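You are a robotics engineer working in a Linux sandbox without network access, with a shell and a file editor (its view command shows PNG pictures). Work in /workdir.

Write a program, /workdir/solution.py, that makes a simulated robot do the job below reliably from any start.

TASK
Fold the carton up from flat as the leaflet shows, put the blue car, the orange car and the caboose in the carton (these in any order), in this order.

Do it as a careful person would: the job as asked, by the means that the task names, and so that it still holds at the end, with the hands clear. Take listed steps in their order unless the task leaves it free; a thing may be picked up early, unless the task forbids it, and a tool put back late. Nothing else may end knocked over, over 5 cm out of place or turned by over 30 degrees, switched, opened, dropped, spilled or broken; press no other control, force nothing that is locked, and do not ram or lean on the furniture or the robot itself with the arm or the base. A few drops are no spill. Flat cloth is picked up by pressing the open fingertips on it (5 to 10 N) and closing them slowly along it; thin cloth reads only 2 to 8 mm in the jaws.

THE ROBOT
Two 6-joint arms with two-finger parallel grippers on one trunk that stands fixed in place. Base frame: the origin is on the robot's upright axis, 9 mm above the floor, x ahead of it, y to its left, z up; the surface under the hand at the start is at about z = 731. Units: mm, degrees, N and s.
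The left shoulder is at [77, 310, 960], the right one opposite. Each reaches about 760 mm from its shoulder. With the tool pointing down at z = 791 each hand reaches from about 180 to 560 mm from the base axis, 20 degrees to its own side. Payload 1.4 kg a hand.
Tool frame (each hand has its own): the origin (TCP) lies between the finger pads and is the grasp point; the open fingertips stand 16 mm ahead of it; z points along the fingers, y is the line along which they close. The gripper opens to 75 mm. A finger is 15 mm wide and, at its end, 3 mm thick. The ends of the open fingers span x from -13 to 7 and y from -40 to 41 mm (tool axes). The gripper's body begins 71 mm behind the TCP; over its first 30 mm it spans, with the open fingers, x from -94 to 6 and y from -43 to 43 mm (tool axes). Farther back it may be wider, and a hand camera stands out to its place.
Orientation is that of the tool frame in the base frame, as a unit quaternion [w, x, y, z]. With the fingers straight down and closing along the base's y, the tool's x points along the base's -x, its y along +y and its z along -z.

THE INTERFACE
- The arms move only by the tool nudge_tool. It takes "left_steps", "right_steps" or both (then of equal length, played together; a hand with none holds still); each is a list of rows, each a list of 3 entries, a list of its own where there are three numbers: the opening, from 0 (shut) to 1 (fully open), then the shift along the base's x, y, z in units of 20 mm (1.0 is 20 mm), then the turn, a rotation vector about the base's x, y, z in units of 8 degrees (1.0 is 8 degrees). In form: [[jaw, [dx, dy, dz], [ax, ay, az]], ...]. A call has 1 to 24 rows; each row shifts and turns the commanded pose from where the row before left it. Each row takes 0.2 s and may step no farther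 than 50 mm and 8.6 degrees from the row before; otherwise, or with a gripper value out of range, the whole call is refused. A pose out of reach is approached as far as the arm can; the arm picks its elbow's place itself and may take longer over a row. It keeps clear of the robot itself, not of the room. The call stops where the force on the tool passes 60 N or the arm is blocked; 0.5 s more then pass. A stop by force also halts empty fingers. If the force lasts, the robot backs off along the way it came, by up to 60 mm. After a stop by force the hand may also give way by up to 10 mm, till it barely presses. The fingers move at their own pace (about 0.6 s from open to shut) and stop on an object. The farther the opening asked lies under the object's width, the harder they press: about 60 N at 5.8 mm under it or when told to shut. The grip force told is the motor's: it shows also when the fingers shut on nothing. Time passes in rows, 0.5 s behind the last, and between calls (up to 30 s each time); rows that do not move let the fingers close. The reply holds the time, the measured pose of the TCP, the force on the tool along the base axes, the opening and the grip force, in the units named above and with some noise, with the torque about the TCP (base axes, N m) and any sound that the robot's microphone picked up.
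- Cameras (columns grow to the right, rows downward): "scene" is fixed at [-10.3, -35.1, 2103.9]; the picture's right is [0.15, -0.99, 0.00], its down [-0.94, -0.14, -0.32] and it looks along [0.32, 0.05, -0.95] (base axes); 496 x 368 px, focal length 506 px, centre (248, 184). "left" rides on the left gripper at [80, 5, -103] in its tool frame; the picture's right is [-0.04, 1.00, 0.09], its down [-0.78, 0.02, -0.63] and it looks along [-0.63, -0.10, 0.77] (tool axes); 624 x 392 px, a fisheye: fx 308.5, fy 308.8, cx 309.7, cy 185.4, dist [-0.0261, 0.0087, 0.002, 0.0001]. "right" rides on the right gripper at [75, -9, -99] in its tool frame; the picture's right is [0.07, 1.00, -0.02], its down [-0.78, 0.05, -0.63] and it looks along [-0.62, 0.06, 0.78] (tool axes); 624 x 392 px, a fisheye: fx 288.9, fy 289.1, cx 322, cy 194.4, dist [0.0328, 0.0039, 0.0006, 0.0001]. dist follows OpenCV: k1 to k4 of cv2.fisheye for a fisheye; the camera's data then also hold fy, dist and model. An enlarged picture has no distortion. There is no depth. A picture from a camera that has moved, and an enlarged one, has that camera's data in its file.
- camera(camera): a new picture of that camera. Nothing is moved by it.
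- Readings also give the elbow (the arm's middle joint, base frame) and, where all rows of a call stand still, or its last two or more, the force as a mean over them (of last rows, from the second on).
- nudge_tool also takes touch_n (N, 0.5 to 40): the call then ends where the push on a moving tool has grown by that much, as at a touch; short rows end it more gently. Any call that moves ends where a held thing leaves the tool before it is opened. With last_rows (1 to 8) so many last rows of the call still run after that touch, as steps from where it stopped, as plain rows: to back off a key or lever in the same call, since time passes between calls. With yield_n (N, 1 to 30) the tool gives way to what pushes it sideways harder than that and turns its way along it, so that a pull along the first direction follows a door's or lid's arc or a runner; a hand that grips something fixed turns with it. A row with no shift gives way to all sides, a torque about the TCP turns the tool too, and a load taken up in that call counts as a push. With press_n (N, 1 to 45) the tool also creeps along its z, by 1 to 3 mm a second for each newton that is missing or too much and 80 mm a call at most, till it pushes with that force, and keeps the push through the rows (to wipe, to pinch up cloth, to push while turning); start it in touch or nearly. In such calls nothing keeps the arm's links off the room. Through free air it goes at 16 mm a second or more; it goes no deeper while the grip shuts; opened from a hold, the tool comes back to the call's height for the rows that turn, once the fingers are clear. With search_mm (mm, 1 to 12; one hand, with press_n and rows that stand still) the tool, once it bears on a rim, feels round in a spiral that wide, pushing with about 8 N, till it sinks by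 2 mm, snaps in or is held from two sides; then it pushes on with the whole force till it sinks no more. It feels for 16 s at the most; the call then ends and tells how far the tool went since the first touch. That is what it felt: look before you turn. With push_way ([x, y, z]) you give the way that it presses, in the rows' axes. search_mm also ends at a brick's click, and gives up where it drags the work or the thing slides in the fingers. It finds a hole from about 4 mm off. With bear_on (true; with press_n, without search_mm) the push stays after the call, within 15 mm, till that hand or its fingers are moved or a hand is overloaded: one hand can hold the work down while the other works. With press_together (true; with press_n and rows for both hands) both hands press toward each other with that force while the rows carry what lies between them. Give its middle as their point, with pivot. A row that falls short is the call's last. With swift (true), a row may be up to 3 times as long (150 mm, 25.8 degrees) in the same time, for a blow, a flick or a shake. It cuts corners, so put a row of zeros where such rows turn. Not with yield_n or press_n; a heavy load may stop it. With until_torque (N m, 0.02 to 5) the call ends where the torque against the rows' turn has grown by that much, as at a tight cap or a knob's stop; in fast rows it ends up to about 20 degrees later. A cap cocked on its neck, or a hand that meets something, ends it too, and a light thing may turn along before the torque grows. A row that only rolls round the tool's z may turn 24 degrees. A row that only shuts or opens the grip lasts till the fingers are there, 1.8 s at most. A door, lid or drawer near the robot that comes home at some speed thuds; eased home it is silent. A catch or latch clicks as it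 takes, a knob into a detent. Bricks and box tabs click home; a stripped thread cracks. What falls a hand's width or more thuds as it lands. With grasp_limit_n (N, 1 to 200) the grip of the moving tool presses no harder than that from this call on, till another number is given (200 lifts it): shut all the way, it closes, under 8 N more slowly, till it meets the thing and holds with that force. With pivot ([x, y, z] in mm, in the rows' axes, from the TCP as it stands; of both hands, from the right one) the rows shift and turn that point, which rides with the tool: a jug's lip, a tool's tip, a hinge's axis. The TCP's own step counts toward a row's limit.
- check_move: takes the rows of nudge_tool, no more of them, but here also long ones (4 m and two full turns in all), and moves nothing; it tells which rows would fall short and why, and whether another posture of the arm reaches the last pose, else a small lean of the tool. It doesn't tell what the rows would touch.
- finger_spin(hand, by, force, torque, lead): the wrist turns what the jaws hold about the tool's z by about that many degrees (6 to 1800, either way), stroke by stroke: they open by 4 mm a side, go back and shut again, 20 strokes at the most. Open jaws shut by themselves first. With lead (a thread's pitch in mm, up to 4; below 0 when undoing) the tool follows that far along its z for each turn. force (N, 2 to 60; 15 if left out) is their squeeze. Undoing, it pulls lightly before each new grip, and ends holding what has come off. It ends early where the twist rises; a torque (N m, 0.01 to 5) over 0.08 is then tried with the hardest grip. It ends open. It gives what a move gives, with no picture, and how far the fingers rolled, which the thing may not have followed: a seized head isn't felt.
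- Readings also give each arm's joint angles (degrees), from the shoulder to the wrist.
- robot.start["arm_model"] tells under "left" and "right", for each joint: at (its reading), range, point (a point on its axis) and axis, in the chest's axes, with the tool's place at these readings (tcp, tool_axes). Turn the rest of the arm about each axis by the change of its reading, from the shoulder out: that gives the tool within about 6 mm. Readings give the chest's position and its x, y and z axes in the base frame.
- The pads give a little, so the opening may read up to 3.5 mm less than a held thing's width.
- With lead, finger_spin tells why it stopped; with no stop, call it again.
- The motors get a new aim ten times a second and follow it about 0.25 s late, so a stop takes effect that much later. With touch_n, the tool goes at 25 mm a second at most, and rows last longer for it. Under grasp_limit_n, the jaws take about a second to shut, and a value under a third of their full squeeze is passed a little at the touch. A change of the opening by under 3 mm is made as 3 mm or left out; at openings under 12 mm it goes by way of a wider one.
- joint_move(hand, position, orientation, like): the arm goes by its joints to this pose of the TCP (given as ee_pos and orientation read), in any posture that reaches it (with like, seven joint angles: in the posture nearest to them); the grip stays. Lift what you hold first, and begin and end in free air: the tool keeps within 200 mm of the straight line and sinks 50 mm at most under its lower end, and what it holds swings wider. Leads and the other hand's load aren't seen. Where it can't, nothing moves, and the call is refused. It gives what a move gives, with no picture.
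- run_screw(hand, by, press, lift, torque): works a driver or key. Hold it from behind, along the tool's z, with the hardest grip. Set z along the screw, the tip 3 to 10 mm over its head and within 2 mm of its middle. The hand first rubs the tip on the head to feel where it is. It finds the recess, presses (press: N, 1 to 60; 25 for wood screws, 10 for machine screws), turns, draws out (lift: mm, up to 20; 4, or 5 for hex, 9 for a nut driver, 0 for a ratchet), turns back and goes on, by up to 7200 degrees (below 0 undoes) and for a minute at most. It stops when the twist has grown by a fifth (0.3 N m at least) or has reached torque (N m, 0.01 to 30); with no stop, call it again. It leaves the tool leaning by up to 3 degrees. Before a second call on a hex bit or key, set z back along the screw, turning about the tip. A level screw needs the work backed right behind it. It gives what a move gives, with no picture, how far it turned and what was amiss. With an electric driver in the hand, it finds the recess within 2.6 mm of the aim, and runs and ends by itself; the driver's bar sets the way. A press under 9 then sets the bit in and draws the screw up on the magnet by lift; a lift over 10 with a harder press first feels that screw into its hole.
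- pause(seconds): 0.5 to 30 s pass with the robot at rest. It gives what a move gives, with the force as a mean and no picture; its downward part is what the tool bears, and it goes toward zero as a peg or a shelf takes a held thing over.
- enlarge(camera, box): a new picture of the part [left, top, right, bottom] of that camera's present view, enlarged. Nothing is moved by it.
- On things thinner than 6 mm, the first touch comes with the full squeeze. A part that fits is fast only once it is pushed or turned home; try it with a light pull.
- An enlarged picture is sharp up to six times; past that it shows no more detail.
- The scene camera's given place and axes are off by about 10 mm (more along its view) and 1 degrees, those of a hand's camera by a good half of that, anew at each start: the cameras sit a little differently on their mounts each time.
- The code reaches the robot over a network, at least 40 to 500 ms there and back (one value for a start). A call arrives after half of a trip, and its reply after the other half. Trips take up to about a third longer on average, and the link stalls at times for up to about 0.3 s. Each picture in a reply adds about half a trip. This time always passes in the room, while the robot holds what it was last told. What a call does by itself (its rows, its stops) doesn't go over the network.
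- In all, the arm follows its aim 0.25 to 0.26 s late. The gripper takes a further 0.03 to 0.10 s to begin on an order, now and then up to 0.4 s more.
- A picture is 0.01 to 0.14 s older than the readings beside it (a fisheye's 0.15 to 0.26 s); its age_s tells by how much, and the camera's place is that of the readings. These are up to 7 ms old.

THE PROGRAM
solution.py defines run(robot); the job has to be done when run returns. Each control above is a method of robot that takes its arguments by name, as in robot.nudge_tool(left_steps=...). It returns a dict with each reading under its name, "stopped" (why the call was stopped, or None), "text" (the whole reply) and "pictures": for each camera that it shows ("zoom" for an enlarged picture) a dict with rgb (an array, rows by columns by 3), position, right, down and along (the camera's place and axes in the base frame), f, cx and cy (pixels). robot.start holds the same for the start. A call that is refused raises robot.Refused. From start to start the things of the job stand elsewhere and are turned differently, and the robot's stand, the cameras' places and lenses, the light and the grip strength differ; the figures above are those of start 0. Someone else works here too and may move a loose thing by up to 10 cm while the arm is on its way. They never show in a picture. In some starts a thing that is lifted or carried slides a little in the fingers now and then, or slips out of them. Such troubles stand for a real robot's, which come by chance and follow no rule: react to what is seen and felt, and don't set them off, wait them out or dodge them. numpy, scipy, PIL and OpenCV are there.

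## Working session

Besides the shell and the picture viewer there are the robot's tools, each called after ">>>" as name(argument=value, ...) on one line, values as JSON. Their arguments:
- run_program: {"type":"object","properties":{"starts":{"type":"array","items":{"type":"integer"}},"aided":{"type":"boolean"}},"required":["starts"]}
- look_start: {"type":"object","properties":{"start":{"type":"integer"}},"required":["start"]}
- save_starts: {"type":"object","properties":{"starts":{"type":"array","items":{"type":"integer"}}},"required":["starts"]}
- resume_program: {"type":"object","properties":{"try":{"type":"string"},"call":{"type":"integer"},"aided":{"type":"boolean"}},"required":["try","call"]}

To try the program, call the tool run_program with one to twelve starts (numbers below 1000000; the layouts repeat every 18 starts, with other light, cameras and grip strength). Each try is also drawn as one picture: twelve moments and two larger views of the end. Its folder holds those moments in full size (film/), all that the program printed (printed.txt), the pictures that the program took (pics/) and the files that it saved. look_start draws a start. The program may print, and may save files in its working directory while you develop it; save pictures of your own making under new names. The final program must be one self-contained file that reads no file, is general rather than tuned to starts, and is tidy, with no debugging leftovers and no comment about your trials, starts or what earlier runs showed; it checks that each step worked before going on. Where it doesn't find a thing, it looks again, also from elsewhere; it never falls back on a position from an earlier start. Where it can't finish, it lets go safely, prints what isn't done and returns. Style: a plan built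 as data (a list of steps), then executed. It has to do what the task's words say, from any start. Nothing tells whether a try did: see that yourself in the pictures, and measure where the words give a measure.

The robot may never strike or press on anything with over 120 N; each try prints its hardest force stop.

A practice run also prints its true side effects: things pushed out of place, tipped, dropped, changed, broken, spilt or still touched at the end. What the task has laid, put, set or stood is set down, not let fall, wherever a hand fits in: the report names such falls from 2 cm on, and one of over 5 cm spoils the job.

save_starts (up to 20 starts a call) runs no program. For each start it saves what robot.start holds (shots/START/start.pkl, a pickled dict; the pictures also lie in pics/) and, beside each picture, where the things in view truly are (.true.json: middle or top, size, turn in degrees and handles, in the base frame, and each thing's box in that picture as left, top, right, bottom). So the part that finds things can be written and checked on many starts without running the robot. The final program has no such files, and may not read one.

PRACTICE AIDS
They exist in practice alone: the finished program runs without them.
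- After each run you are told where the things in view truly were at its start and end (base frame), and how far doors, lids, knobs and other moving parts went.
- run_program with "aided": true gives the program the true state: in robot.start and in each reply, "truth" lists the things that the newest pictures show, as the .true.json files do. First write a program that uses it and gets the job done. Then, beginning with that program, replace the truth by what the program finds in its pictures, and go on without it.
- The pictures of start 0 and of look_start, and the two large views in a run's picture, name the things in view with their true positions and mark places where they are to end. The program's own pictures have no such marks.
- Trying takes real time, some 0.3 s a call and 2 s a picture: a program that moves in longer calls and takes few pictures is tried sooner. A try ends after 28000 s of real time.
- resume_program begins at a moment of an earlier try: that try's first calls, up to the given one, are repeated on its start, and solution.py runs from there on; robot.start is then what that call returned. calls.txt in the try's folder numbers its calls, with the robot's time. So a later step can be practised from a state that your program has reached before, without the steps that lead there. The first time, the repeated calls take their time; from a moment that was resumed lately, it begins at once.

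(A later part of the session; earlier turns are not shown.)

```bash
cd /workdir && cat src/10_geometry.py src/20_arm.py
```

```text
"""Folds a roll-end carton up from its flat blank and packs three model cars into it.

Units are mm, N and degrees (joint vectors: radians). A pose is a 4 x 4 matrix.
The carton's frame lies under the middle of its floor: x towards the back wall,
y towards the left side wall, z up from the mat.
"""
from collections import namedtuple
from itertools import permutations, product

import cv2
import numpy as np
from scipy.optimize import least_squares
from scipy.spatial.distance import cdist
from scipy.spatial.transform import Rotation

X, Y, Z = np.eye(3)


class Trouble(Exception):
    """A step can't go on as it was planned."""


# ---------------------------------------------------------------- geometry

def vec(*values):
    return np.array(values, float)


def sin(degrees):
    return np.sin(np.radians(degrees))


def cos(degrees):
    return np.cos(np.radians(degrees))


def norm(vectors):
    return np.linalg.norm(vectors, axis=-1)


def unit(vectors):
    return vectors / (norm(vectors)[..., None] + 1e-12)


def turn(axis, degrees=1.0):
    return Rotation.from_rotvec(np.radians(np.multiply(axis, degrees))).as_matrix()


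def turn_vector(rotation):
    return np.degrees(Rotation.from_matrix(rotation).as_rotvec())


def pose_of(position, rotation=np.eye(3)):
    pose = np.zeros(np.shape(position)[:-1] + (4, 4))
    pose[..., :3, :3], pose[..., :3, 3], pose[..., 3, 3] = rotation, position, 1
    return pose


def level_pose(x, y, z, yaw):
    return pose_of(vec(x, y, z), turn(Z, yaw))


def yaw_of(pose):
    return np.degrees(np.arctan2(pose[1, 0], pose[0, 0]))


def carry(pose, points):
    """Points given in the pose's frame, in the frame outside it."""
    return points @ pose[:3, :3].T + pose[:3, 3]


def within(pose, points):
    """Points given outside, in the pose's own frame."""
    return (points - pose[:3, 3]) @ pose[:3, :3]


def nudged(pose, change):
    """The pose shifted by change[:3] and turned on the spot by change[3:]."""
    return pose_of(pose[:3, 3] + change[:3], turn(change[3:]) @ pose[:3, :3])


def change_between(first, second):
    return np.r_[second[:3, 3] - first[:3, 3], turn_vector(second[:3, :3] @ first[:3, :3].T)]


def box_distance(points, low, high):
    """Signed distance of points from a box that lies along the axes."""
    beyond = np.maximum(np.subtract(low, points), points - high)
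    return norm(np.maximum(beyond, 0)) + np.minimum(beyond.max(-1), 0)


def downward(yaw=0.0, ahead=0.0, left=0.0):
    """Fingers down and turned by yaw, then pointed so many degrees towards +x and +y."""
    return turn(vec(left, -ahead, 0)) @ turn(Z, yaw) @ np.diag([-1.0, 1.0, -1.0])


# ---------------------------------------------------------------- the arms

SHOULDER = vec(60, 300, 960)
SHOULDER_OFFSET = 20.0
LINKS = vec(264.0, 252.24, 74.0)
ELBOW_CRANK = np.radians(13.76)
WRIST_TO_TCP = vec(44.0, 0, 166.3)
JOINT_LOW = np.radians([-140, -80, 26, -87, -85, -116])
JOINT_HIGH = np.radians([140, 115, 165, 87, 85, 116])
JOINT_STIFFNESS = vec(350, 350, 350, 17, 14, 11.5) * 1000
FULL_JAW = 75.0
TIP = vec(1.5, 0, 16)

# Balls (x, y, z, radius) that fill the hand, in the tool's frame; a finger's y counts from its pad.
FINGER_BALLS = np.array([
    (1.5, 0, 12, 5), (1, 0, 3, 6), (-9, 0, 1, 5), (0, 2, -10, 7), (-18, 1, -12, 6),
    (-3, 6, -26, 10), (-30, 3, -26, 8), (-6, 10, -46, 14), (-46, 6, -46, 14)], float)
FINGER_CORNERS = np.array([
    (7, 0, 16), (7, 3, 16), (-4, 0, 16), (-4, 3, 16), (7, 7, -6), (-26, 4, -6), (7, 23, -44), (-64, 0, -44),
    (7, 23, -71), (7, 0, -71), (-85, 0, -71)], float)
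FINGER_RIDGES = vec(((7, 3, 16), (7, 10, -20)), ((-4, 3, 16), (-40, 4, -20)))
PALM_CORNERS = np.array(list(product((-94, 6), (-50, 0, 50), (-62, -90))), float)
HAND_BALLS = np.array([
    (-16, 22, -78, 24), (-16, -22, -78, 24), (-72, 22, -78, 24), (-72, -22, -78, 24),
    (-44, 0, -115, 34), (-44, 0, -165, 38), (80, 0, -103, 22), (40, 0, -103, 8)], float)


def axis_turns(axis, angles):
    """Rotation matrices about the x, y or z axis (0, 1, 2) for an array of radians."""
    a, b = (axis + 1) % 3, (axis + 2) % 3
    result = np.zeros(np.shape(angles) + (3, 3))
    result[..., axis, axis] = 1
    result[..., a, a] = result[..., b, b] = np.cos(angles)
    result[..., b, a], result[..., a, b] = np.sin(angles), -np.sin(angles)
    return result


def forward(joints, side):
    """Tool poses, and a point and the axis of each joint, for joint vectors."""
    heading = axis_turns(2, joints[..., 0])
    outward, across = heading[..., 0], heading[..., 1]
    pitch = np.cumsum(joints[..., 1:4], -1) - (0, ELBOW_CRANK, 0)
    points = [SHOULDER * (1, side, 1) + 0 * outward]
    points.append(points[0] + SHOULDER_OFFSET * outward)
    for k, length in enumerate(LINKS):
        angle = pitch[..., k, None]
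        points.append(points[-1] + length * (np.sin(angle) * outward + np.cos(angle) * Z))
    wrist = heading @ axis_turns(1, pitch[..., 2])
    tool = wrist @ axis_turns(0, joints[..., 4]) @ axis_turns(2, joints[..., 5])
    axes = [heading[..., 2], across, across, across, wrist[..., 0], tool[..., 2]]
    pose = pose_of(points[-1] + tool @ WRIST_TO_TCP, tool)
    return pose, np.stack(points + points[-1:], -2), np.stack(axes, -2)


def inverse(poses, side):
    """Joint vectors for tool poses; beyond the reach the elbow comes out straight."""
    tool = poses[..., :3, :3]
    wrist = poses[..., :3, 3] - tool @ WRIST_TO_TCP - SHOULDER * (1, side, 1)
    heading = np.arctan2(wrist[..., 1], wrist[..., 0])
    local = axis_turns(2, -heading) @ tool
    pitch = np.arctan2(local[..., 0, 2], local[..., 2, 2]) % (2 * np.pi)
    swing = -np.arcsin(np.clip(local[..., 1, 2], -1, 1))
    roll = np.arctan2(local[..., 1, 0], local[..., 1, 1])
    out = norm(wrist[..., :2]) - SHOULDER_OFFSET - LINKS[2] * np.sin(pitch)
    up = wrist[..., 2] - LINKS[2] * np.cos(pitch)
    upper, fore = LINKS[:2]
    bend = np.arccos(np.clip((out**2 + up**2 - upper**2 - fore**2) / (2 * upper * fore), -1, 1))
    lift = np.arctan2(out, up) - np.arctan2(fore * np.sin(bend), upper + fore * np.cos(bend))
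    elbow = bend + ELBOW_CRANK
    return np.stack([heading, lift, elbow, pitch - lift - elbow, swing, roll], -1)


def arm_balls(joints, jaws, side):
    """Centres (poses x balls x 3) and radii of balls that fill fingers, hand and forearm."""
    poses, points, axes = forward(joints, side)
    balls = np.vstack([FINGER_BALLS, FINGER_BALLS * (1, -1, 1, 1), HAND_BALLS])
    slide = np.repeat([0.5, -0.5, 0], [len(FINGER_BALLS)] * 2 + [len(HAND_BALLS)])
    local = balls[:, :3] + np.multiply.outer(np.outer(jaws, slide), Y)
    hand = local @ poses[:, :3, :3].transpose(0, 2, 1) + poses[:, None, :3, 3]
    elbow, wrist = points[:, 2], points[:, 3]
    motor = points[:, 4] - 42 * axes[:, 4]
    arm = [motor] + [wrist + share * (elbow - wrist) for share in np.linspace(0, 1, 6)]
    return np.concatenate([hand, np.stack(arm, 1)], 1), np.r_[balls[:, 3], [42] * 6, 50]


# A waypoint: the tool's true pose, its opening, and the force and torque that it is to exert there.
Way = namedtuple("Way", "pose jaw wrench", defaults=[np.zeros(6)])


def way(frame, point, rotation, jaw, at=TIP, force=(0, 0, 0)):
    """Puts the tool's point `at` on a point, pushing there with a force; all in the given frame."""
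    bare = Way(frame @ pose_of(point - rotation @ at, rotation), jaw)
    return pushing(bare, at, frame[:3, :3] @ force)


def pushing(waypoint, at, force):
    lever = waypoint.pose[:3, :3] @ at
    return waypoint._replace(wrench=waypoint.wrench + np.r_[force, np.cross(lever, force)])


def shifted(waypoint, shift):
    return Way(pose_of(waypoint.pose[:3, 3] + shift, waypoint.pose[:3, :3]), waypoint.jaw)


class Hand:
    """One arm: what it reads, what it was told, and how its readings differ from the truth."""

    JOINTS, MOUNT, BASE, SAG = slice(0, 6), slice(6, 12), slice(12, 18), 18
    USUAL_ERRORS = np.r_[np.zeros(18), 2.0]
    ERROR_SPREAD = vec(1, 1.2, 2, 2.5, 2.5, 3.5, 6, 6, 6, 0.7, 0.7, 0.7, 7, 7, 7, 0.7, 1, 0.5, 1.5)

    def __init__(self, name, side, reply):
        self.name, self.side = name, side
        self.errors = self.USUAL_ERRORS.copy()
        self.read(reply)
        self.command, self.jaw = self.reading, min(self.width, FULL_JAW)

    def read(self, reply):
        w, x, y, z = reply[self.name + "_orientation"]
        self.reading = pose_of(vec(*reply[self.name + "_ee_pos"]), Rotation.from_quat([x, y, z, w]).as_matrix())
        self.joints = inverse(self.reading, self.side)
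        self.width = reply[self.name + "_gripper_width"]
        self.squeeze = reply[self.name + "_finger_force"]
        self.force = vec(*reply[self.name + "_wrist_force"])

    def joint_errors(self, joints, errors):
        result = np.zeros_like(joints) + errors[self.JOINTS]
        pitch = np.cumsum(joints[..., 1:4], -1)[..., 1:] - (ELBOW_CRANK, 0)
        result[..., 2] += errors[self.SAG] * (np.sin(pitch) @ LINKS[1:] - 240) / 300
        return np.radians(result)

    def true_pose(self, joints, errors=None):
        errors = self.errors if errors is None else errors
        return nudged(forward(joints + self.joint_errors(joints, errors), self.side)[0], errors[self.BASE])

    def camera_pose(self, view, errors=None):
        errors = self.errors if errors is None else errors
        return self.true_pose(view.joints, errors) @ nudged(view.mount, errors[self.MOUNT])

    @property
    def pose(self):
        return self.true_pose(self.joints)

    @property
    def here(self):
        return Way(self.pose, self.jaw)

    def solve(self, ways):
        """Joint readings at the waypoints, and the commands that make the soft joints push as asked."""
        poses, base = np.array([w.pose for w in ways]), self.errors[self.BASE]
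        joints = inverse(pose_of(poses[:, :3, 3] - base[:3], turn(-base[3:]) @ poses[:, :3, :3]), self.side)
        joints -= self.joint_errors(joints, self.errors)
        tools, points, axes = forward(joints, self.side)
        wrench = np.array([w.wrench for w in ways])[:, None]
        torque = np.cross(tools[:, None, :3, 3] - points, wrench[..., :3]) + wrench[..., 3:]
        return joints, joints + (torque * axes).sum(-1) / JOINT_STIFFNESS


class Rig:
    """The robot: turns waypoints into rows of nudge_tool and takes pictures."""

    ROWS_PER_CALL = 24

    def __init__(self, robot):
        self.robot = robot
        self.left, self.right = Hand("left", 1, robot.start), Hand("right", -1, robot.start)
        self.hands = [self.left, self.right]
        self.heard = ""

    def other(self, hand):
        return self.right if hand is self.left else self.left

    def rows(self, paths, step, swing):
        """Rows for hands that pass their waypoints together, and the commanded poses after them."""
        poses = {hand: [hand.command, *forward(hand.solve(ways)[1], hand.side)[0]] for hand, ways in paths.items()}
        rows = {hand: [] for hand in paths}
        for k in range(min(map(len, paths.values()))):
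            changes = {hand: change_between(*poses[hand][k:k + 2]) for hand in paths}
            count = int(max(max(norm(c[:3]) / step, norm(c[3:]) / swing) for c in changes.values())) + 1
            for hand, change in changes.items():
                jaw = float(np.clip(paths[hand][k].jaw / FULL_JAW, 0, 1))
                rows[hand] += [[jaw, (change[:3] / count / 20).tolist(), (change[3:] / count / 8).tolist()]] * count
        return rows, {hand: poses[hand][-1] for hand in paths}

    def play(self, paths, step=40.0, swing=8.0, **options):
        """Moves through the waypoints, at most step mm and swing degrees in a row."""
        rows, ends = self.rows(paths, step, swing)
        self.heard = ""
        for first in range(0, max(map(len, rows.values())), self.ROWS_PER_CALL):
            batch = {hand: hand_rows[first:first + self.ROWS_PER_CALL] for hand, hand_rows in rows.items()}
            reply = self.robot.nudge_tool(**{hand.name + "_steps": batch[hand] for hand in batch}, **options)
            self.heard += reply["text"]
            for hand in self.hands:
                hand.read(reply)
            for hand in batch:
                hand.jaw = batch[hand][-1][0] * FULL_JAW
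            if reply["stopped"] or "out of reach" in reply["text"]:
                for hand in batch:
                    hand.command = hand.reading
                raise Trouble(reply["stopped"] or "a pose was out of reach")
        for hand, end in ends.items():
            hand.command = end

    def move(self, hand, *ways, **options):
        self.play({hand: ways}, **options)

    def settle(self, hand, goal, tolerance=1.5):
        """In free air: takes out what the soft joints have left of the way to the goal."""
        for _ in range(3):
            hand.command = hand.reading
            if norm(change_between(hand.pose, goal.pose) * (1, 1, 0.5, 1, 1, 0.5)) < tolerance:
                break
            self.move(hand, goal, goal, step=10)

    def hand_view(self, hand):
        view = View(self.robot.camera(camera=hand.name)["pictures"][hand.name])
        view.joints, view.mount = hand.joints, np.linalg.inv(hand.reading) @ view.told
        view.pose = hand.camera_pose(view)
        for sign in (1, -1):
            view.hide(carry(hand.pose, (FINGER_CORNERS + hand.width / 2 * Y) * (1, sign, 1)), 12)
        view.hide(carry(hand.pose, PALM_CORNERS), 12)
        return view

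    def scene_view(self):
        return View(self.robot.camera(camera="scene")["pictures"]["scene"])
```

```bash
cd /workdir && cat src/30_vision.py src/40_carton.py
```

```text
# ---------------------------------------------------------------- pictures

class View:
    """A picture and the lens that took it."""

    def __init__(self, picture):
        self.rgb = np.asarray(picture["rgb"], np.float32)
        axes = np.column_stack([picture["right"], picture["down"], picture["along"]])
        self.told = pose_of(vec(*picture["position"]), turn(turn_vector(axes)))
        self.pose = self.told
        self.focal = vec(picture["f"], picture.get("fy") or picture["f"])
        self.centre = vec(picture["cx"], picture["cy"])
        self.bulge = vec(*picture["dist"]) if picture.get("model") == "fisheye" else None
        self.size = vec(*self.rgb.shape[1::-1])
        self.hidden = np.zeros(self.rgb.shape[:2], np.uint8)
        self.tint = np.zeros(3, np.float32)
        self.joints = self.mount = None

    def project(self, points, pose=None):
        local = within(self.pose if pose is None else pose, points)
        if self.bulge is None:
            return self.centre + self.focal * local[..., :2] / np.maximum(local[..., 2:], 1)
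        angle = np.arctan2(norm(local[..., :2]), local[..., 2])
        radius = angle * np.polyval(np.r_[self.bulge[::-1], 1], np.minimum(angle, 1.3)**2)
        return self.centre + self.focal * unit(local[..., :2]) * radius[..., None]

    def shows(self, pixels):
        inside = ((pixels > 3) & (pixels < self.size - 4)).all(-1)
        if self.bulge is not None:
            inside &= norm((pixels - self.centre) / self.focal) < 0.98
        return inside & (sample(self.hidden, pixels, cv2.INTER_NEAREST) == 0)

    def hide(self, points, margin):
        """Marks the outline of a convex body as not showing what lies behind it."""
        hull = cv2.convexHull(np.clip(self.project(points), -3000, 3000).astype(np.int32))
        cv2.fillConvexPoly(self.hidden, hull, 1)
        cv2.polylines(self.hidden, [hull], True, 1, 2 * margin + 1)

    def take_white(self, points):
        """Takes the picture's colour cast from points that lie on plain card."""
        pixels = self.project(points)
        colours = np.log(sample(self.rgb, pixels)[self.shows(pixels)] + 6)
        if len(colours) > 10:
            palest = colours[colours.min(1) >= np.median(colours.min(1))]
            self.tint = np.median(palest - palest.mean(1, keepdims=True), 0)

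    def paleness(self, blur):
        """High on card; low on the mat, the table, the cars and the robot's hands."""
        return cv2.GaussianBlur(np.log(self.rgb.min(2) + 20), (0, 0), blur)


def sample(image, pixels, method=cv2.INTER_LINEAR):
    grid = pixels.reshape(-1, pixels.shape[-2], 2).astype(np.float32)
    values = cv2.remap(image, grid, None, method, borderMode=cv2.BORDER_REPLICATE)
    return values.reshape(pixels.shape[:-1] + image.shape[2:])


def edge_frames(view, points, tangents, pose=None):
    """Pixels of edge points, with the edge's direction and its right-hand normal there."""
    pixels = view.project(points, pose)
    along = unit(view.project(points + tangents, pose) - pixels)
    return pixels, along, along[..., ::-1] * (-1, 1)


def snap_to_edges(view, points, tangents, pose, reach):
    """Where pale turns to dark within reach pixels of each outline point."""
    blur = np.clip(reach / 7, 0.7, 2)
    pixels, along, normals = edge_frames(view, points, tangents, pose)
    steps = np.arange(-reach - 1, reach + 1.01, 0.25)
    lines = pixels[:, None] + steps[:, None] * normals[:, None]
    pale = view.paleness(blur)
    profile = np.mean([sample(pale, lines + k * along[:, None], cv2.INTER_CUBIC) for k in (-1.5, 0, 1.5)], 0)
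    drop = profile[:, :-8] - profile[:, 8:]
    best = drop.argmax(1)
    found = pixels + steps[best + 4, None] * normals
    good = (drop.max(1) > 0.1 / blur) & (best > 0) & (best < drop.shape[1] - 1)
    return found, normals, good & view.shows(pixels) & view.shows(found)


def fit_camera(view, points, tangents, pose, reaches):
    """The camera's pose that lays an outline on the picture's edges, its covariance and the share that fits."""
    change = np.zeros(6)
    for reach in reaches:
        found, normals, good = snap_to_edges(view, points, tangents, nudged(pose, change), reach)

        def misses(trial):
            off = (view.project(points[good], nudged(pose, trial)) - found[good]) * normals[good]
            return np.r_[off.sum(1), trial / (50, 50, 50, 15, 15, 15)]

        fit = least_squares(misses, change, loss="cauchy", f_scale=max(0.4, reach / 5))
        change = fit.x
    pose = nudged(pose, change)
    share = (np.abs(fit.fun[:-6]) < 1).sum() / max(view.shows(view.project(points, pose)).sum(), 100)
    return pose, np.linalg.inv(fit.jac.T @ fit.jac + 1e-6 * np.eye(6)), share


def find_fingertips(views, expected):
    """Pixels of the two open fingertips: the peaks of what stays dark in all pictures of a hand."""
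    pale = np.max([view.rgb.min(2) / np.percentile(view.rgb.min(2), 92) for view in views], 0)
    tips, half, zoom = [], 32, 4
    for pixel in expected:
        steps = np.arange(-half, half, 1 / zoom)
        patch = sample(cv2.GaussianBlur(pale, (0, 0), 0.6), pixel + np.dstack(np.meshgrid(steps, steps)))
        dark = patch < (np.percentile(patch, 0.5) + np.percentile(patch, 60)) / 2
        _, labels = cv2.connectedComponents(dark.astype(np.uint8))
        rooted = labels[-1][labels[-1] > 0]
        if not len(rooted):
            return None
        rows, columns = np.nonzero(labels == np.bincount(rooted).argmax())
        peak = rows < rows.min() + 2.5 * zoom
        if rows.min() == 0 or np.ptp(columns[peak]) > 14 * zoom:
            return None
        tips.append(pixel - half + vec(columns[peak].mean(), rows.min()) / zoom)
    return np.array(tips)


def greenness(view):
    """About 1 on the cutting mat and 0 elsewhere."""
    red, green, blue = np.moveaxis(np.log(cv2.GaussianBlur(view.rgb, (0, 0), 1) + 6) - view.tint, -1, 0)
    return np.clip((green - red - 0.08) / 0.14, 0, 1) * (green > blue - 0.08)


def match_outline(views, images, frame, outline, span, yaws, cell):
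    """The level pose near a frame at which the images are high inside an outline and low around it."""
    edge = int((norm(outline).max() + 8 * cell) / cell)
    half = edge + int(span / cell)
    x, y = np.meshgrid(*[np.arange(-half, half + 1) * cell] * 2)
    ground = carry(frame, np.dstack([x, y, 0 * x]))
    total = np.zeros(x.shape, np.float32)
    for view, image in zip(views, images):
        pixels = view.project(ground)
        seen = view.shows(pixels).astype(np.float32)
        flat = sample(image.astype(np.float32), pixels) * seen
        around = cv2.GaussianBlur(flat, (0, 0), 3) / (cv2.GaussianBlur(seen, (0, 0), 3) + 1e-3)
        total += np.tanh((flat - around) * 6) * seen
    found = []
    for yaw in yaws:
        shape = np.zeros((2 * edge + 1,) * 2, np.uint8)
        corners = outline @ turn(Z, yaw)[:2, :2].T / cell + edge
        cv2.fillPoly(shape, [np.round(corners * 16).astype(np.int32)], 255, cv2.LINE_AA, 4)
        shape = shape.astype(np.float32)
        shape -= cv2.GaussianBlur(shape, (0, 0), 3)
        _, score, _, place = cv2.minMaxLoc(cv2.matchTemplate(total, shape / np.abs(shape).sum(), cv2.TM_CCORR))
        found.append((score, *((vec(*place) + edge - half) * cell), 0, yaw))
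    score, *place = max(found)
    return frame @ level_pose(*place), score


# ---------------------------------------------------------------- the carton

CARD = 3.0
WALL_HINGE, WALL_EDGE = 81.5, 142.6
EAR_HINGE = 107.3
SIDE_HINGE, TOP_HINGE, INNER_HINGE, SIDE_EDGE = 110.8, 171.9, 178.5, 236.9
WALL_HEIGHT = WALL_EDGE - WALL_HINGE
BOARD_HALF = vec(155, 400)
BOARD_THICKNESS = 9.0

# A panel is named by its kind and by the signs of x and y where it lies on the blank.
Panel = namedtuple("Panel", "kind x y")
FLOOR = Panel("floor", 0, 0)
WALLS = [Panel("wall", x, 0) for x in (-1, 1)]
EARS = [Panel("ear", x, y) for y in (1, -1) for x in (-1, 1)]
OUTERS = [Panel("outer", 0, y) for y in (-1, 1)]
INNERS = [Panel("inner", 0, y) for y in (1, -1)]
OUTLINES = {
    "floor": [(81.5, -110.8), (81.5, 110.8), (-81.5, 110.8), (-81.5, -110.8)],
    "wall": [(81.5, -107.3), (142.6, -107.3), (142.6, 107.3), (81.5, 107.3)],
    "ear": [(140.3, 107.3), (136.9, 159), (125, 184.3), (89, 184.3), (85, 180), (85, 107.3)],
    "outer": [(83, 110.8), (83, 171.9), (-83, 171.9), (-83, 110.8)],
    "inner": [(79.1, 178.5), (75.8, 236.9), (-75.8, 236.9), (-79.1, 178.5)],
}
# Cut edges of a quarter of the flat blank, with the card on their left.
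CUT_EDGES = [
    ((142.6, 0), (142.6, 105)), ((140.1, 112), (137.1, 156)), ((135.5, 162), (126.4, 181)),
    ((122, 184.3), (91, 184.3)), ((79.1, 178), (75.9, 234)), ((74, 236.9), (61, 236.9)),
    ((24, 236.9), (0, 236.9)), ((28, 106.7), (58, 106.7)), ((58, 101.9), (28, 101.9))]


def along(start, end, spacing):
    count = max(1, round(norm(end - start) / spacing))
    return start + np.outer((np.arange(count) + 0.5) / count, end - start)


def blank_outline():
    """Points on the upper cut edges of the flat blank, and the edges' directions there."""
    points, tangents = [], []
    for (start, end), x, y in product(CUT_EDGES, (1, -1), (1, -1)):
        start, end = vec(*start, CARD) * (x, y, 1), vec(*end, CARD) * (x, y, 1)
        points.append(along(start, end, 5))
        tangents.append(np.tile(unit(end - start) * x * y, (len(points[-1]), 1)))
    return np.vstack(points), np.vstack(tangents)


def blank_shape():
    quarter = vec((142.6, 107.3), (136.9, 159), (125, 184.3), (79, 184.3), (75.8, 236.9))
    half = np.vstack([quarter, quarter[::-1] * (-1, 1)])
    return np.vstack([half, -half])


def hinged(outward, distance, angle):
    """Folds what lies beyond a crease upwards."""
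    pivot = outward * distance + CARD / 2 * Z
    rotation = turn(np.cross(outward, Z), angle)
    return pose_of(pivot - rotation @ pivot, rotation)


def panel_pose(panel, folds):
    """Takes a panel from its place on the flat blank to where the folds put it."""
    x, y = panel.x * X, panel.y * Y
    if panel.kind == "wall":
        return hinged(x, WALL_HINGE, folds[panel])
    if panel.kind == "ear":
        return panel_pose(Panel("wall", panel.x, 0), folds) @ hinged(y, EAR_HINGE, folds[panel])
    if panel.kind == "outer":
        return hinged(y, SIDE_HINGE, folds[panel])
    if panel.kind == "inner":
        roll = hinged(y, TOP_HINGE, folds[panel] / 2) @ hinged(y, INNER_HINGE, folds[panel] / 2)
        return panel_pose(Panel("outer", 0, panel.y), folds) @ roll
    return np.eye(4)


def flat_corners(panel, height=CARD / 2):
    return np.array([(x * (panel.x or 1), y * (panel.y or 1), height) for x, y in OUTLINES[panel.kind]])


def rim_points(panels, folds):
    """Points along the rims of panels, in the carton's frame."""
    rims = []
    for panel in panels:
        corners = carry(panel_pose(panel, folds), flat_corners(panel))
        rims += [along(start, end, 9) for start, end in zip(corners, corners[1:])]
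    return np.vstack(rims)


def facing(panel):
    """The carton's frame turned so that x leads from this wall towards the middle."""
    return level_pose(0, 0, 0, np.degrees(np.arctan2(-panel.y, -panel.x)))


def sprung_back(angle):
    """Where a crease comes to rest after it was bent this far."""
    return max(0.0, 0.56 * angle - 5)


def crease_torque(angle, rest, length):
    """N mm that bend a crease of this length from its rest to the angle."""
    return 0.021 * length * (angle - max(rest, sprung_back(angle)))
```

```bash
cd /workdir && cat src/50_space.py src/60_eyes.py
```

```text
# ---------------------------------------------------------------- room to move

Car = namedtuple("Car", "pose size")
BEAM = vec(-200, -440, 0), vec(165, 440, 861)
TRUNK = vec(-200, -190, 0), vec(70, 190, 2000)
FINGER_COUNT = 2 * len(FINGER_BALLS)
HAND_COUNT = FINGER_COUNT + len(HAND_BALLS)
TRAVEL_HEIGHT = 165.0


class Space:
    """What is known of the things on the table, and how much room they leave the arms."""

    def __init__(self, carton, board):
        self.carton, self.board = carton, board
        self.folds = {panel: 0.0 for panel in WALLS + EARS + OUTERS + INNERS}
        self.cars = {}

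    def standing(self, without=()):
        """Points on the rims of the panels that have left the mat."""
        points = rim_points([panel for panel in self.folds if panel not in without], self.folds)
        return carry(self.carton, points[points[:, 2] > 20])

    def margins(self, hand, ways, card=()):
        """For each waypoint the mm left before a joint's end, the robot's body, the room, a car or the card."""
        joints, commands = hand.solve(ways)
        jaws = [w.jaw for w in ways]
        gaps = []
        for posture in (commands, joints):
            centres, radii = arm_balls(posture, jaws, hand.side)
            gaps.append(np.degrees(np.minimum(posture - JOINT_LOW, JOINT_HIGH - posture)) * (3, 3, 1, 3, 3, 3))
            gaps += [box_distance(centres, *box) - radii for box in (BEAM, TRUNK)]
        for side in (1, -1):
            gaps.append((norm(centres - SHOULDER * (1, side, 1)) - radii - 75)[:, :HAND_COUNT + 2])
        x, y, z = np.moveaxis(within(self.board, centres), -1, 0)
        leaflet = np.maximum(np.maximum((178 - x) * cos(30) + z * sin(30), z - 285), np.abs(y) - 270)
        gaps += [leaflet - radii, 545 - np.abs(y) - radii, (z - radii - 5)[:, FINGER_COUNT:]]
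        for car in self.cars.values():
            gaps.append(box_distance(within(car.pose, centres), -car.size / 2, car.size / 2) - radii)
        if len(card):
            nearest = cdist(centres[:, :HAND_COUNT].reshape(-1, 3), card).min(1)
            gaps.append(nearest.reshape(len(ways), -1) - radii[:HAND_COUNT])
        return np.min([gap.min(1) for gap in gaps], 0)

    def rank(self, options, card=(), enough=15.0):
        """The options that have room, best first: their cost grows as the room gets tight."""
        ranked = []
        for hand in {option.hand for option in options}:
            own = [option for option in options if option.hand is hand]
            margins = self.margins(hand, [w for option in own for w in option.ways], card)
            least = np.minimum.reduceat(margins, np.cumsum([0] + [len(option.ways) for option in own[:-1]]))
            ranked += [option._replace(cost=option.cost + 40 * max(0, 1 - room / enough)**2)
                       for option, room in zip(own, least) if room > 0]
        return sorted(ranked, key=lambda option: option.cost)

    def raised(self, hand, low):
        """A waypoint at travelling height over the given one, drawn in as far as the reach needs."""
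        rise = max(0.0, self.board[2, 3] + TRAVEL_HEIGHT - low.pose[2, 3])
        inward = unit((SHOULDER * (1, hand.side, 1) - low.pose[:3, 3]) * (1, 1, 0))
        options = []
        for pull, tip in product((0, 20, -20, 45, -45, 80, 120), (0, 10, 20, 35)):
            pose = nudged(low.pose, np.r_[rise * Z + pull * inward, tip * np.cross(Z, inward)])
            options.append(Option(abs(pull) / 2 + tip, hand, [Way(pose, low.jaw)]))
        return best(self.rank(options), "no room to lift the hand").ways[0]


# One way of doing a thing: what speaks against it, who does it, its waypoints, and what else was chosen.
Option = namedtuple("Option", "cost hand ways choice", defaults=[None])


def best(options, complaint):
    if not options:
        raise Trouble(complaint)
    return min(options, key=lambda option: option.cost)


def swept(hand, ways):
    """Balls that fill the arm at these waypoints, where it is and where it is commanded to be."""
    centres, radii = arm_balls(np.vstack(hand.solve(ways)), [w.jaw for w in ways] * 2, hand.side)
    return centres.reshape(-1, 3), np.tile(radii, len(centres))


def gap_between(first, second):
    return (cdist(first[0], second[0]) - first[1][:, None] - second[1]).min() - 12


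def joint_path(hand, first, last):
    """Waypoints along the straight line between two postures."""
    ends = hand.solve([first, last])[0]
    count = int(np.degrees(np.abs(ends[1] - ends[0]).max()) / 12) + 2
    return [Way(hand.true_pose(joints), last.jaw) for joints in np.linspace(*ends, count)[1:-1]] + [last]


def line_path(first, last, spacing=35):
    change = change_between(first.pose, last.pose)
    shares = np.linspace(0, 1, int(norm(change[:3]) / spacing) + 2)[1:]
    return [Way(nudged(first.pose, change * share), last.jaw) for share in shares]


class Mover:
    """Takes the hands from place to place through free air."""

    def __init__(self, rig, space):
        self.rig, self.space = rig, space

    def route(self, hand, goal):
        """Up, across and down to the goal."""
        start, end = self.space.raised(hand, hand.here), self.space.raised(hand, goal)
        detours = [[]] + [[Way(pose_of(vec(x, hand.side * 200, 960), downward()), goal.jaw)] for x in (300, 360)]
        for detour in detours:
            stops = [start, *detour, end]
            across = [w for pair in zip(stops, stops[1:]) for w in joint_path(hand, *pair)]
            if self.space.margins(hand, across, self.space.standing()).min() > -3:
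                return line_path(hand.here, start) + across + line_path(end, goal)
        raise Trouble("no free way for the %s hand" % hand.name)

    def make_room(self, hand, balls):
        """Takes the hand out of the way of the other arm's balls, if it is in their way."""
        if gap_between(swept(hand, [hand.here]), balls) > 20:
            return
        standing = swept(self.rig.other(hand), [self.rig.other(hand).here])
        rests = [Option(-y / 10 + abs(x - 270) / 10, hand, [Way(pose_of(vec(x, hand.side * y, 950), downward()), hand.jaw)])
                 for x, y in product((230, 270, 320), range(180, 441, 20))]
        for rest in self.space.rank(rests):
            if gap_between(swept(hand, rest.ways), balls) > 5:
                path = self.route(hand, rest.ways[0])
                if gap_between(swept(hand, path), standing) > -8:
                    return self.rig.move(hand, *path)
        raise Trouble("the %s hand can't get out of the way" % hand.name)

    def travel(self, hand, goal, then=(), settle=True):
        """Goes to the goal, with the other hand clear of the way there and of the waypoints that follow."""
        path = self.route(hand, goal)
        self.make_room(self.rig.other(hand), swept(hand, path + list(then)))
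        self.rig.move(hand, *path)
        if settle:
            self.rig.settle(hand, goal)


# ---------------------------------------------------------------- looking

TABLE_MIDDLE = level_pose(400, 50, 750, 0)
FINGERTIPS = vec((6.8, 39.8, 15.7), (6.8, -39.8, 15.7))
# A camera's pose in the frame of the flat blank, as fitted to one of its pictures.
Sighting = namedtuple("Sighting", "view pose covariance")


def sight_blank(view, guess, span, yaws):
    image = 0.4 * (view.paleness(0.7) - greenness(view))
    carton, _ = match_outline([view], [image], guess, blank_shape(), span, yaws, 5)
    reaches = (4, 3, 2) if view.bulge is None else (14, 10, 6, 3, 2)
    pose, covariance, share = fit_camera(view, *blank_outline(), np.linalg.inv(carton) @ view.pose, reaches)
    return Sighting(view, pose, covariance) if share > (0.5 if view.bulge is None else 0.75) else None


class Eyes:
    """Finds the things, and learns from the flat blank how far each arm's readings are off."""

    def __init__(self, rig, space, mover):
        self.rig, self.space, self.mover = rig, space, mover
        self.random = np.random.default_rng(0)
        self.lenses = {hand: rig.hand_view(hand) for hand in rig.hands}
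        self.views = []

    def viewpoints(self, hand, targets, distances=(220, 340)):
        """Poses from which the hand's camera sees much of the target points."""
        lens, options = self.lenses[hand], []
        for _ in range(500):
            yaw, ahead, left, distance, right, up = self.random.uniform(
                (-100, -25, -25, distances[0], -0.5, 0), (100, 35, 25, distances[1], 0.5, 0.5))
            pose = pose_of(np.zeros(3), downward(yaw, ahead, left))
            pose[:3, 3] = targets.mean(0) - carry(pose @ lens.mount, distance * unit(vec(right, -up, 1)))
            camera = pose @ lens.mount
            if pose[2, 3] < self.space.board[2, 3] + 70:
                continue
            lines = np.linspace(targets, camera[:3, 3], 8)
            free = (box_distance(lines, *BEAM) > -10).all(0)
            share = (lens.shows(lens.project(targets, camera)) & free).mean()
            steepness = unit(camera[:3, 3] - targets.mean(0))[2]
            options.append(Option(100 * (1 - share) + 60 * (1 - steepness), hand, [Way(pose, FULL_JAW)], share))
        return self.space.rank(options, self.space.standing(), enough=50)

    def look_from(self, option):
        self.mover.travel(option.hand, option.ways[0], settle=False)
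        self.rig.move(option.hand, *option.ways * 2)
        return self.rig.hand_view(option.hand)

    def find_board(self, views):
        plain = carry(self.space.carton, np.array(list(product(range(-100, 101, 20), range(-140, 141, 20), [CARD]))))
        for view in views:
            view.take_white(plain)
        mat, images = vec((1, 1), (-1, 1), (-1, -1), (1, -1)) * (BOARD_HALF - 5), list(map(greenness, views))
        rough, _ = match_outline(views, images, self.space.carton, mat, 110, np.arange(-30, 31, 1.5), 5)
        self.space.board, _ = match_outline(views, images, rough, mat, 30, np.arange(-2, 2.1, 0.4), 2.5)

    def calibrate(self, sightings):
        """Fits the blank's place and both arms' errors to the sightings of each hand."""
        tips = {}
        for hand, own in sightings.items():
            if len(own) > 1:
                views = [sighting.view for sighting in own]
                tips[hand] = find_fingertips(views, views[0].project(FINGERTIPS, views[0].mount))

        def misses(values):
            to_blank, result = np.linalg.inv(level_pose(*values[:4])), []
            for hand, errors in zip(self.rig.hands, np.split(values[4:], 2)):
                result.append((errors - Hand.USUAL_ERRORS) / Hand.ERROR_SPREAD)
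                for view, pose, covariance in sightings[hand]:
                    spread = np.linalg.cholesky(covariance + np.diag([0.6] * 3 + [0.15] * 3)**2)
                    result.append(np.linalg.solve(spread, change_between(pose, to_blank @ hand.camera_pose(view, errors))))
                if tips.get(hand) is not None:
                    seen = view.project(FINGERTIPS, nudged(view.mount, errors[Hand.MOUNT]))
                    result.append(2 * (seen - tips[hand]).ravel())
            return np.concatenate(result)

        place = np.r_[self.space.carton[:3, 3], yaw_of(self.space.carton)]
        values = least_squares(misses, np.r_[place, self.rig.left.errors, self.rig.right.errors]).x
        self.space.carton = level_pose(*values[:4])
        self.rig.left.errors, self.rig.right.errors = np.split(values[4:], 2)

    def survey(self):
        sightings = {hand: [] for hand in self.rig.hands}
        scene = sight_blank(self.rig.scene_view(), TABLE_MIDDLE, 230, np.arange(-48, 49, 3))
        for hand, view in self.lenses.items():
            sightings[hand] += filter(None, [sight_blank(view, TABLE_MIDDLE, 230, np.arange(-48, 49, 3))])

        def update():
            self.calibrate(sightings)
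            every = [s for own in sightings.values() for s in own] + [scene] * (scene is not None)
            for sighting in every:
                sighting.view.pose = self.space.carton @ sighting.pose
            self.views = [sighting.view for sighting in every]
            self.find_board(self.views)

        update()
        for hand in self.rig.hands:
            options = self.viewpoints(hand, carry(self.space.carton, blank_outline()[0][::6]))[:60]
            postures = hand.solve([option.ways[0] for option in options])[0]
            visited = [self.lenses[hand].joints]
            while len(sightings[hand]) < 6 and len(visited) < 10:
                novelty = cdist(postures, visited, w=(3, 3, 3, 2, 2, 0.5)).min(1)
                pick = np.argmax(60 * novelty - [option.cost for option in options])
                visited.append(postures[pick])
                view = self.look_from(options[pick])
                sightings[hand] += filter(None, [sight_blank(view, self.space.carton, 130, np.arange(-21, 22, 3))])
        update()
```

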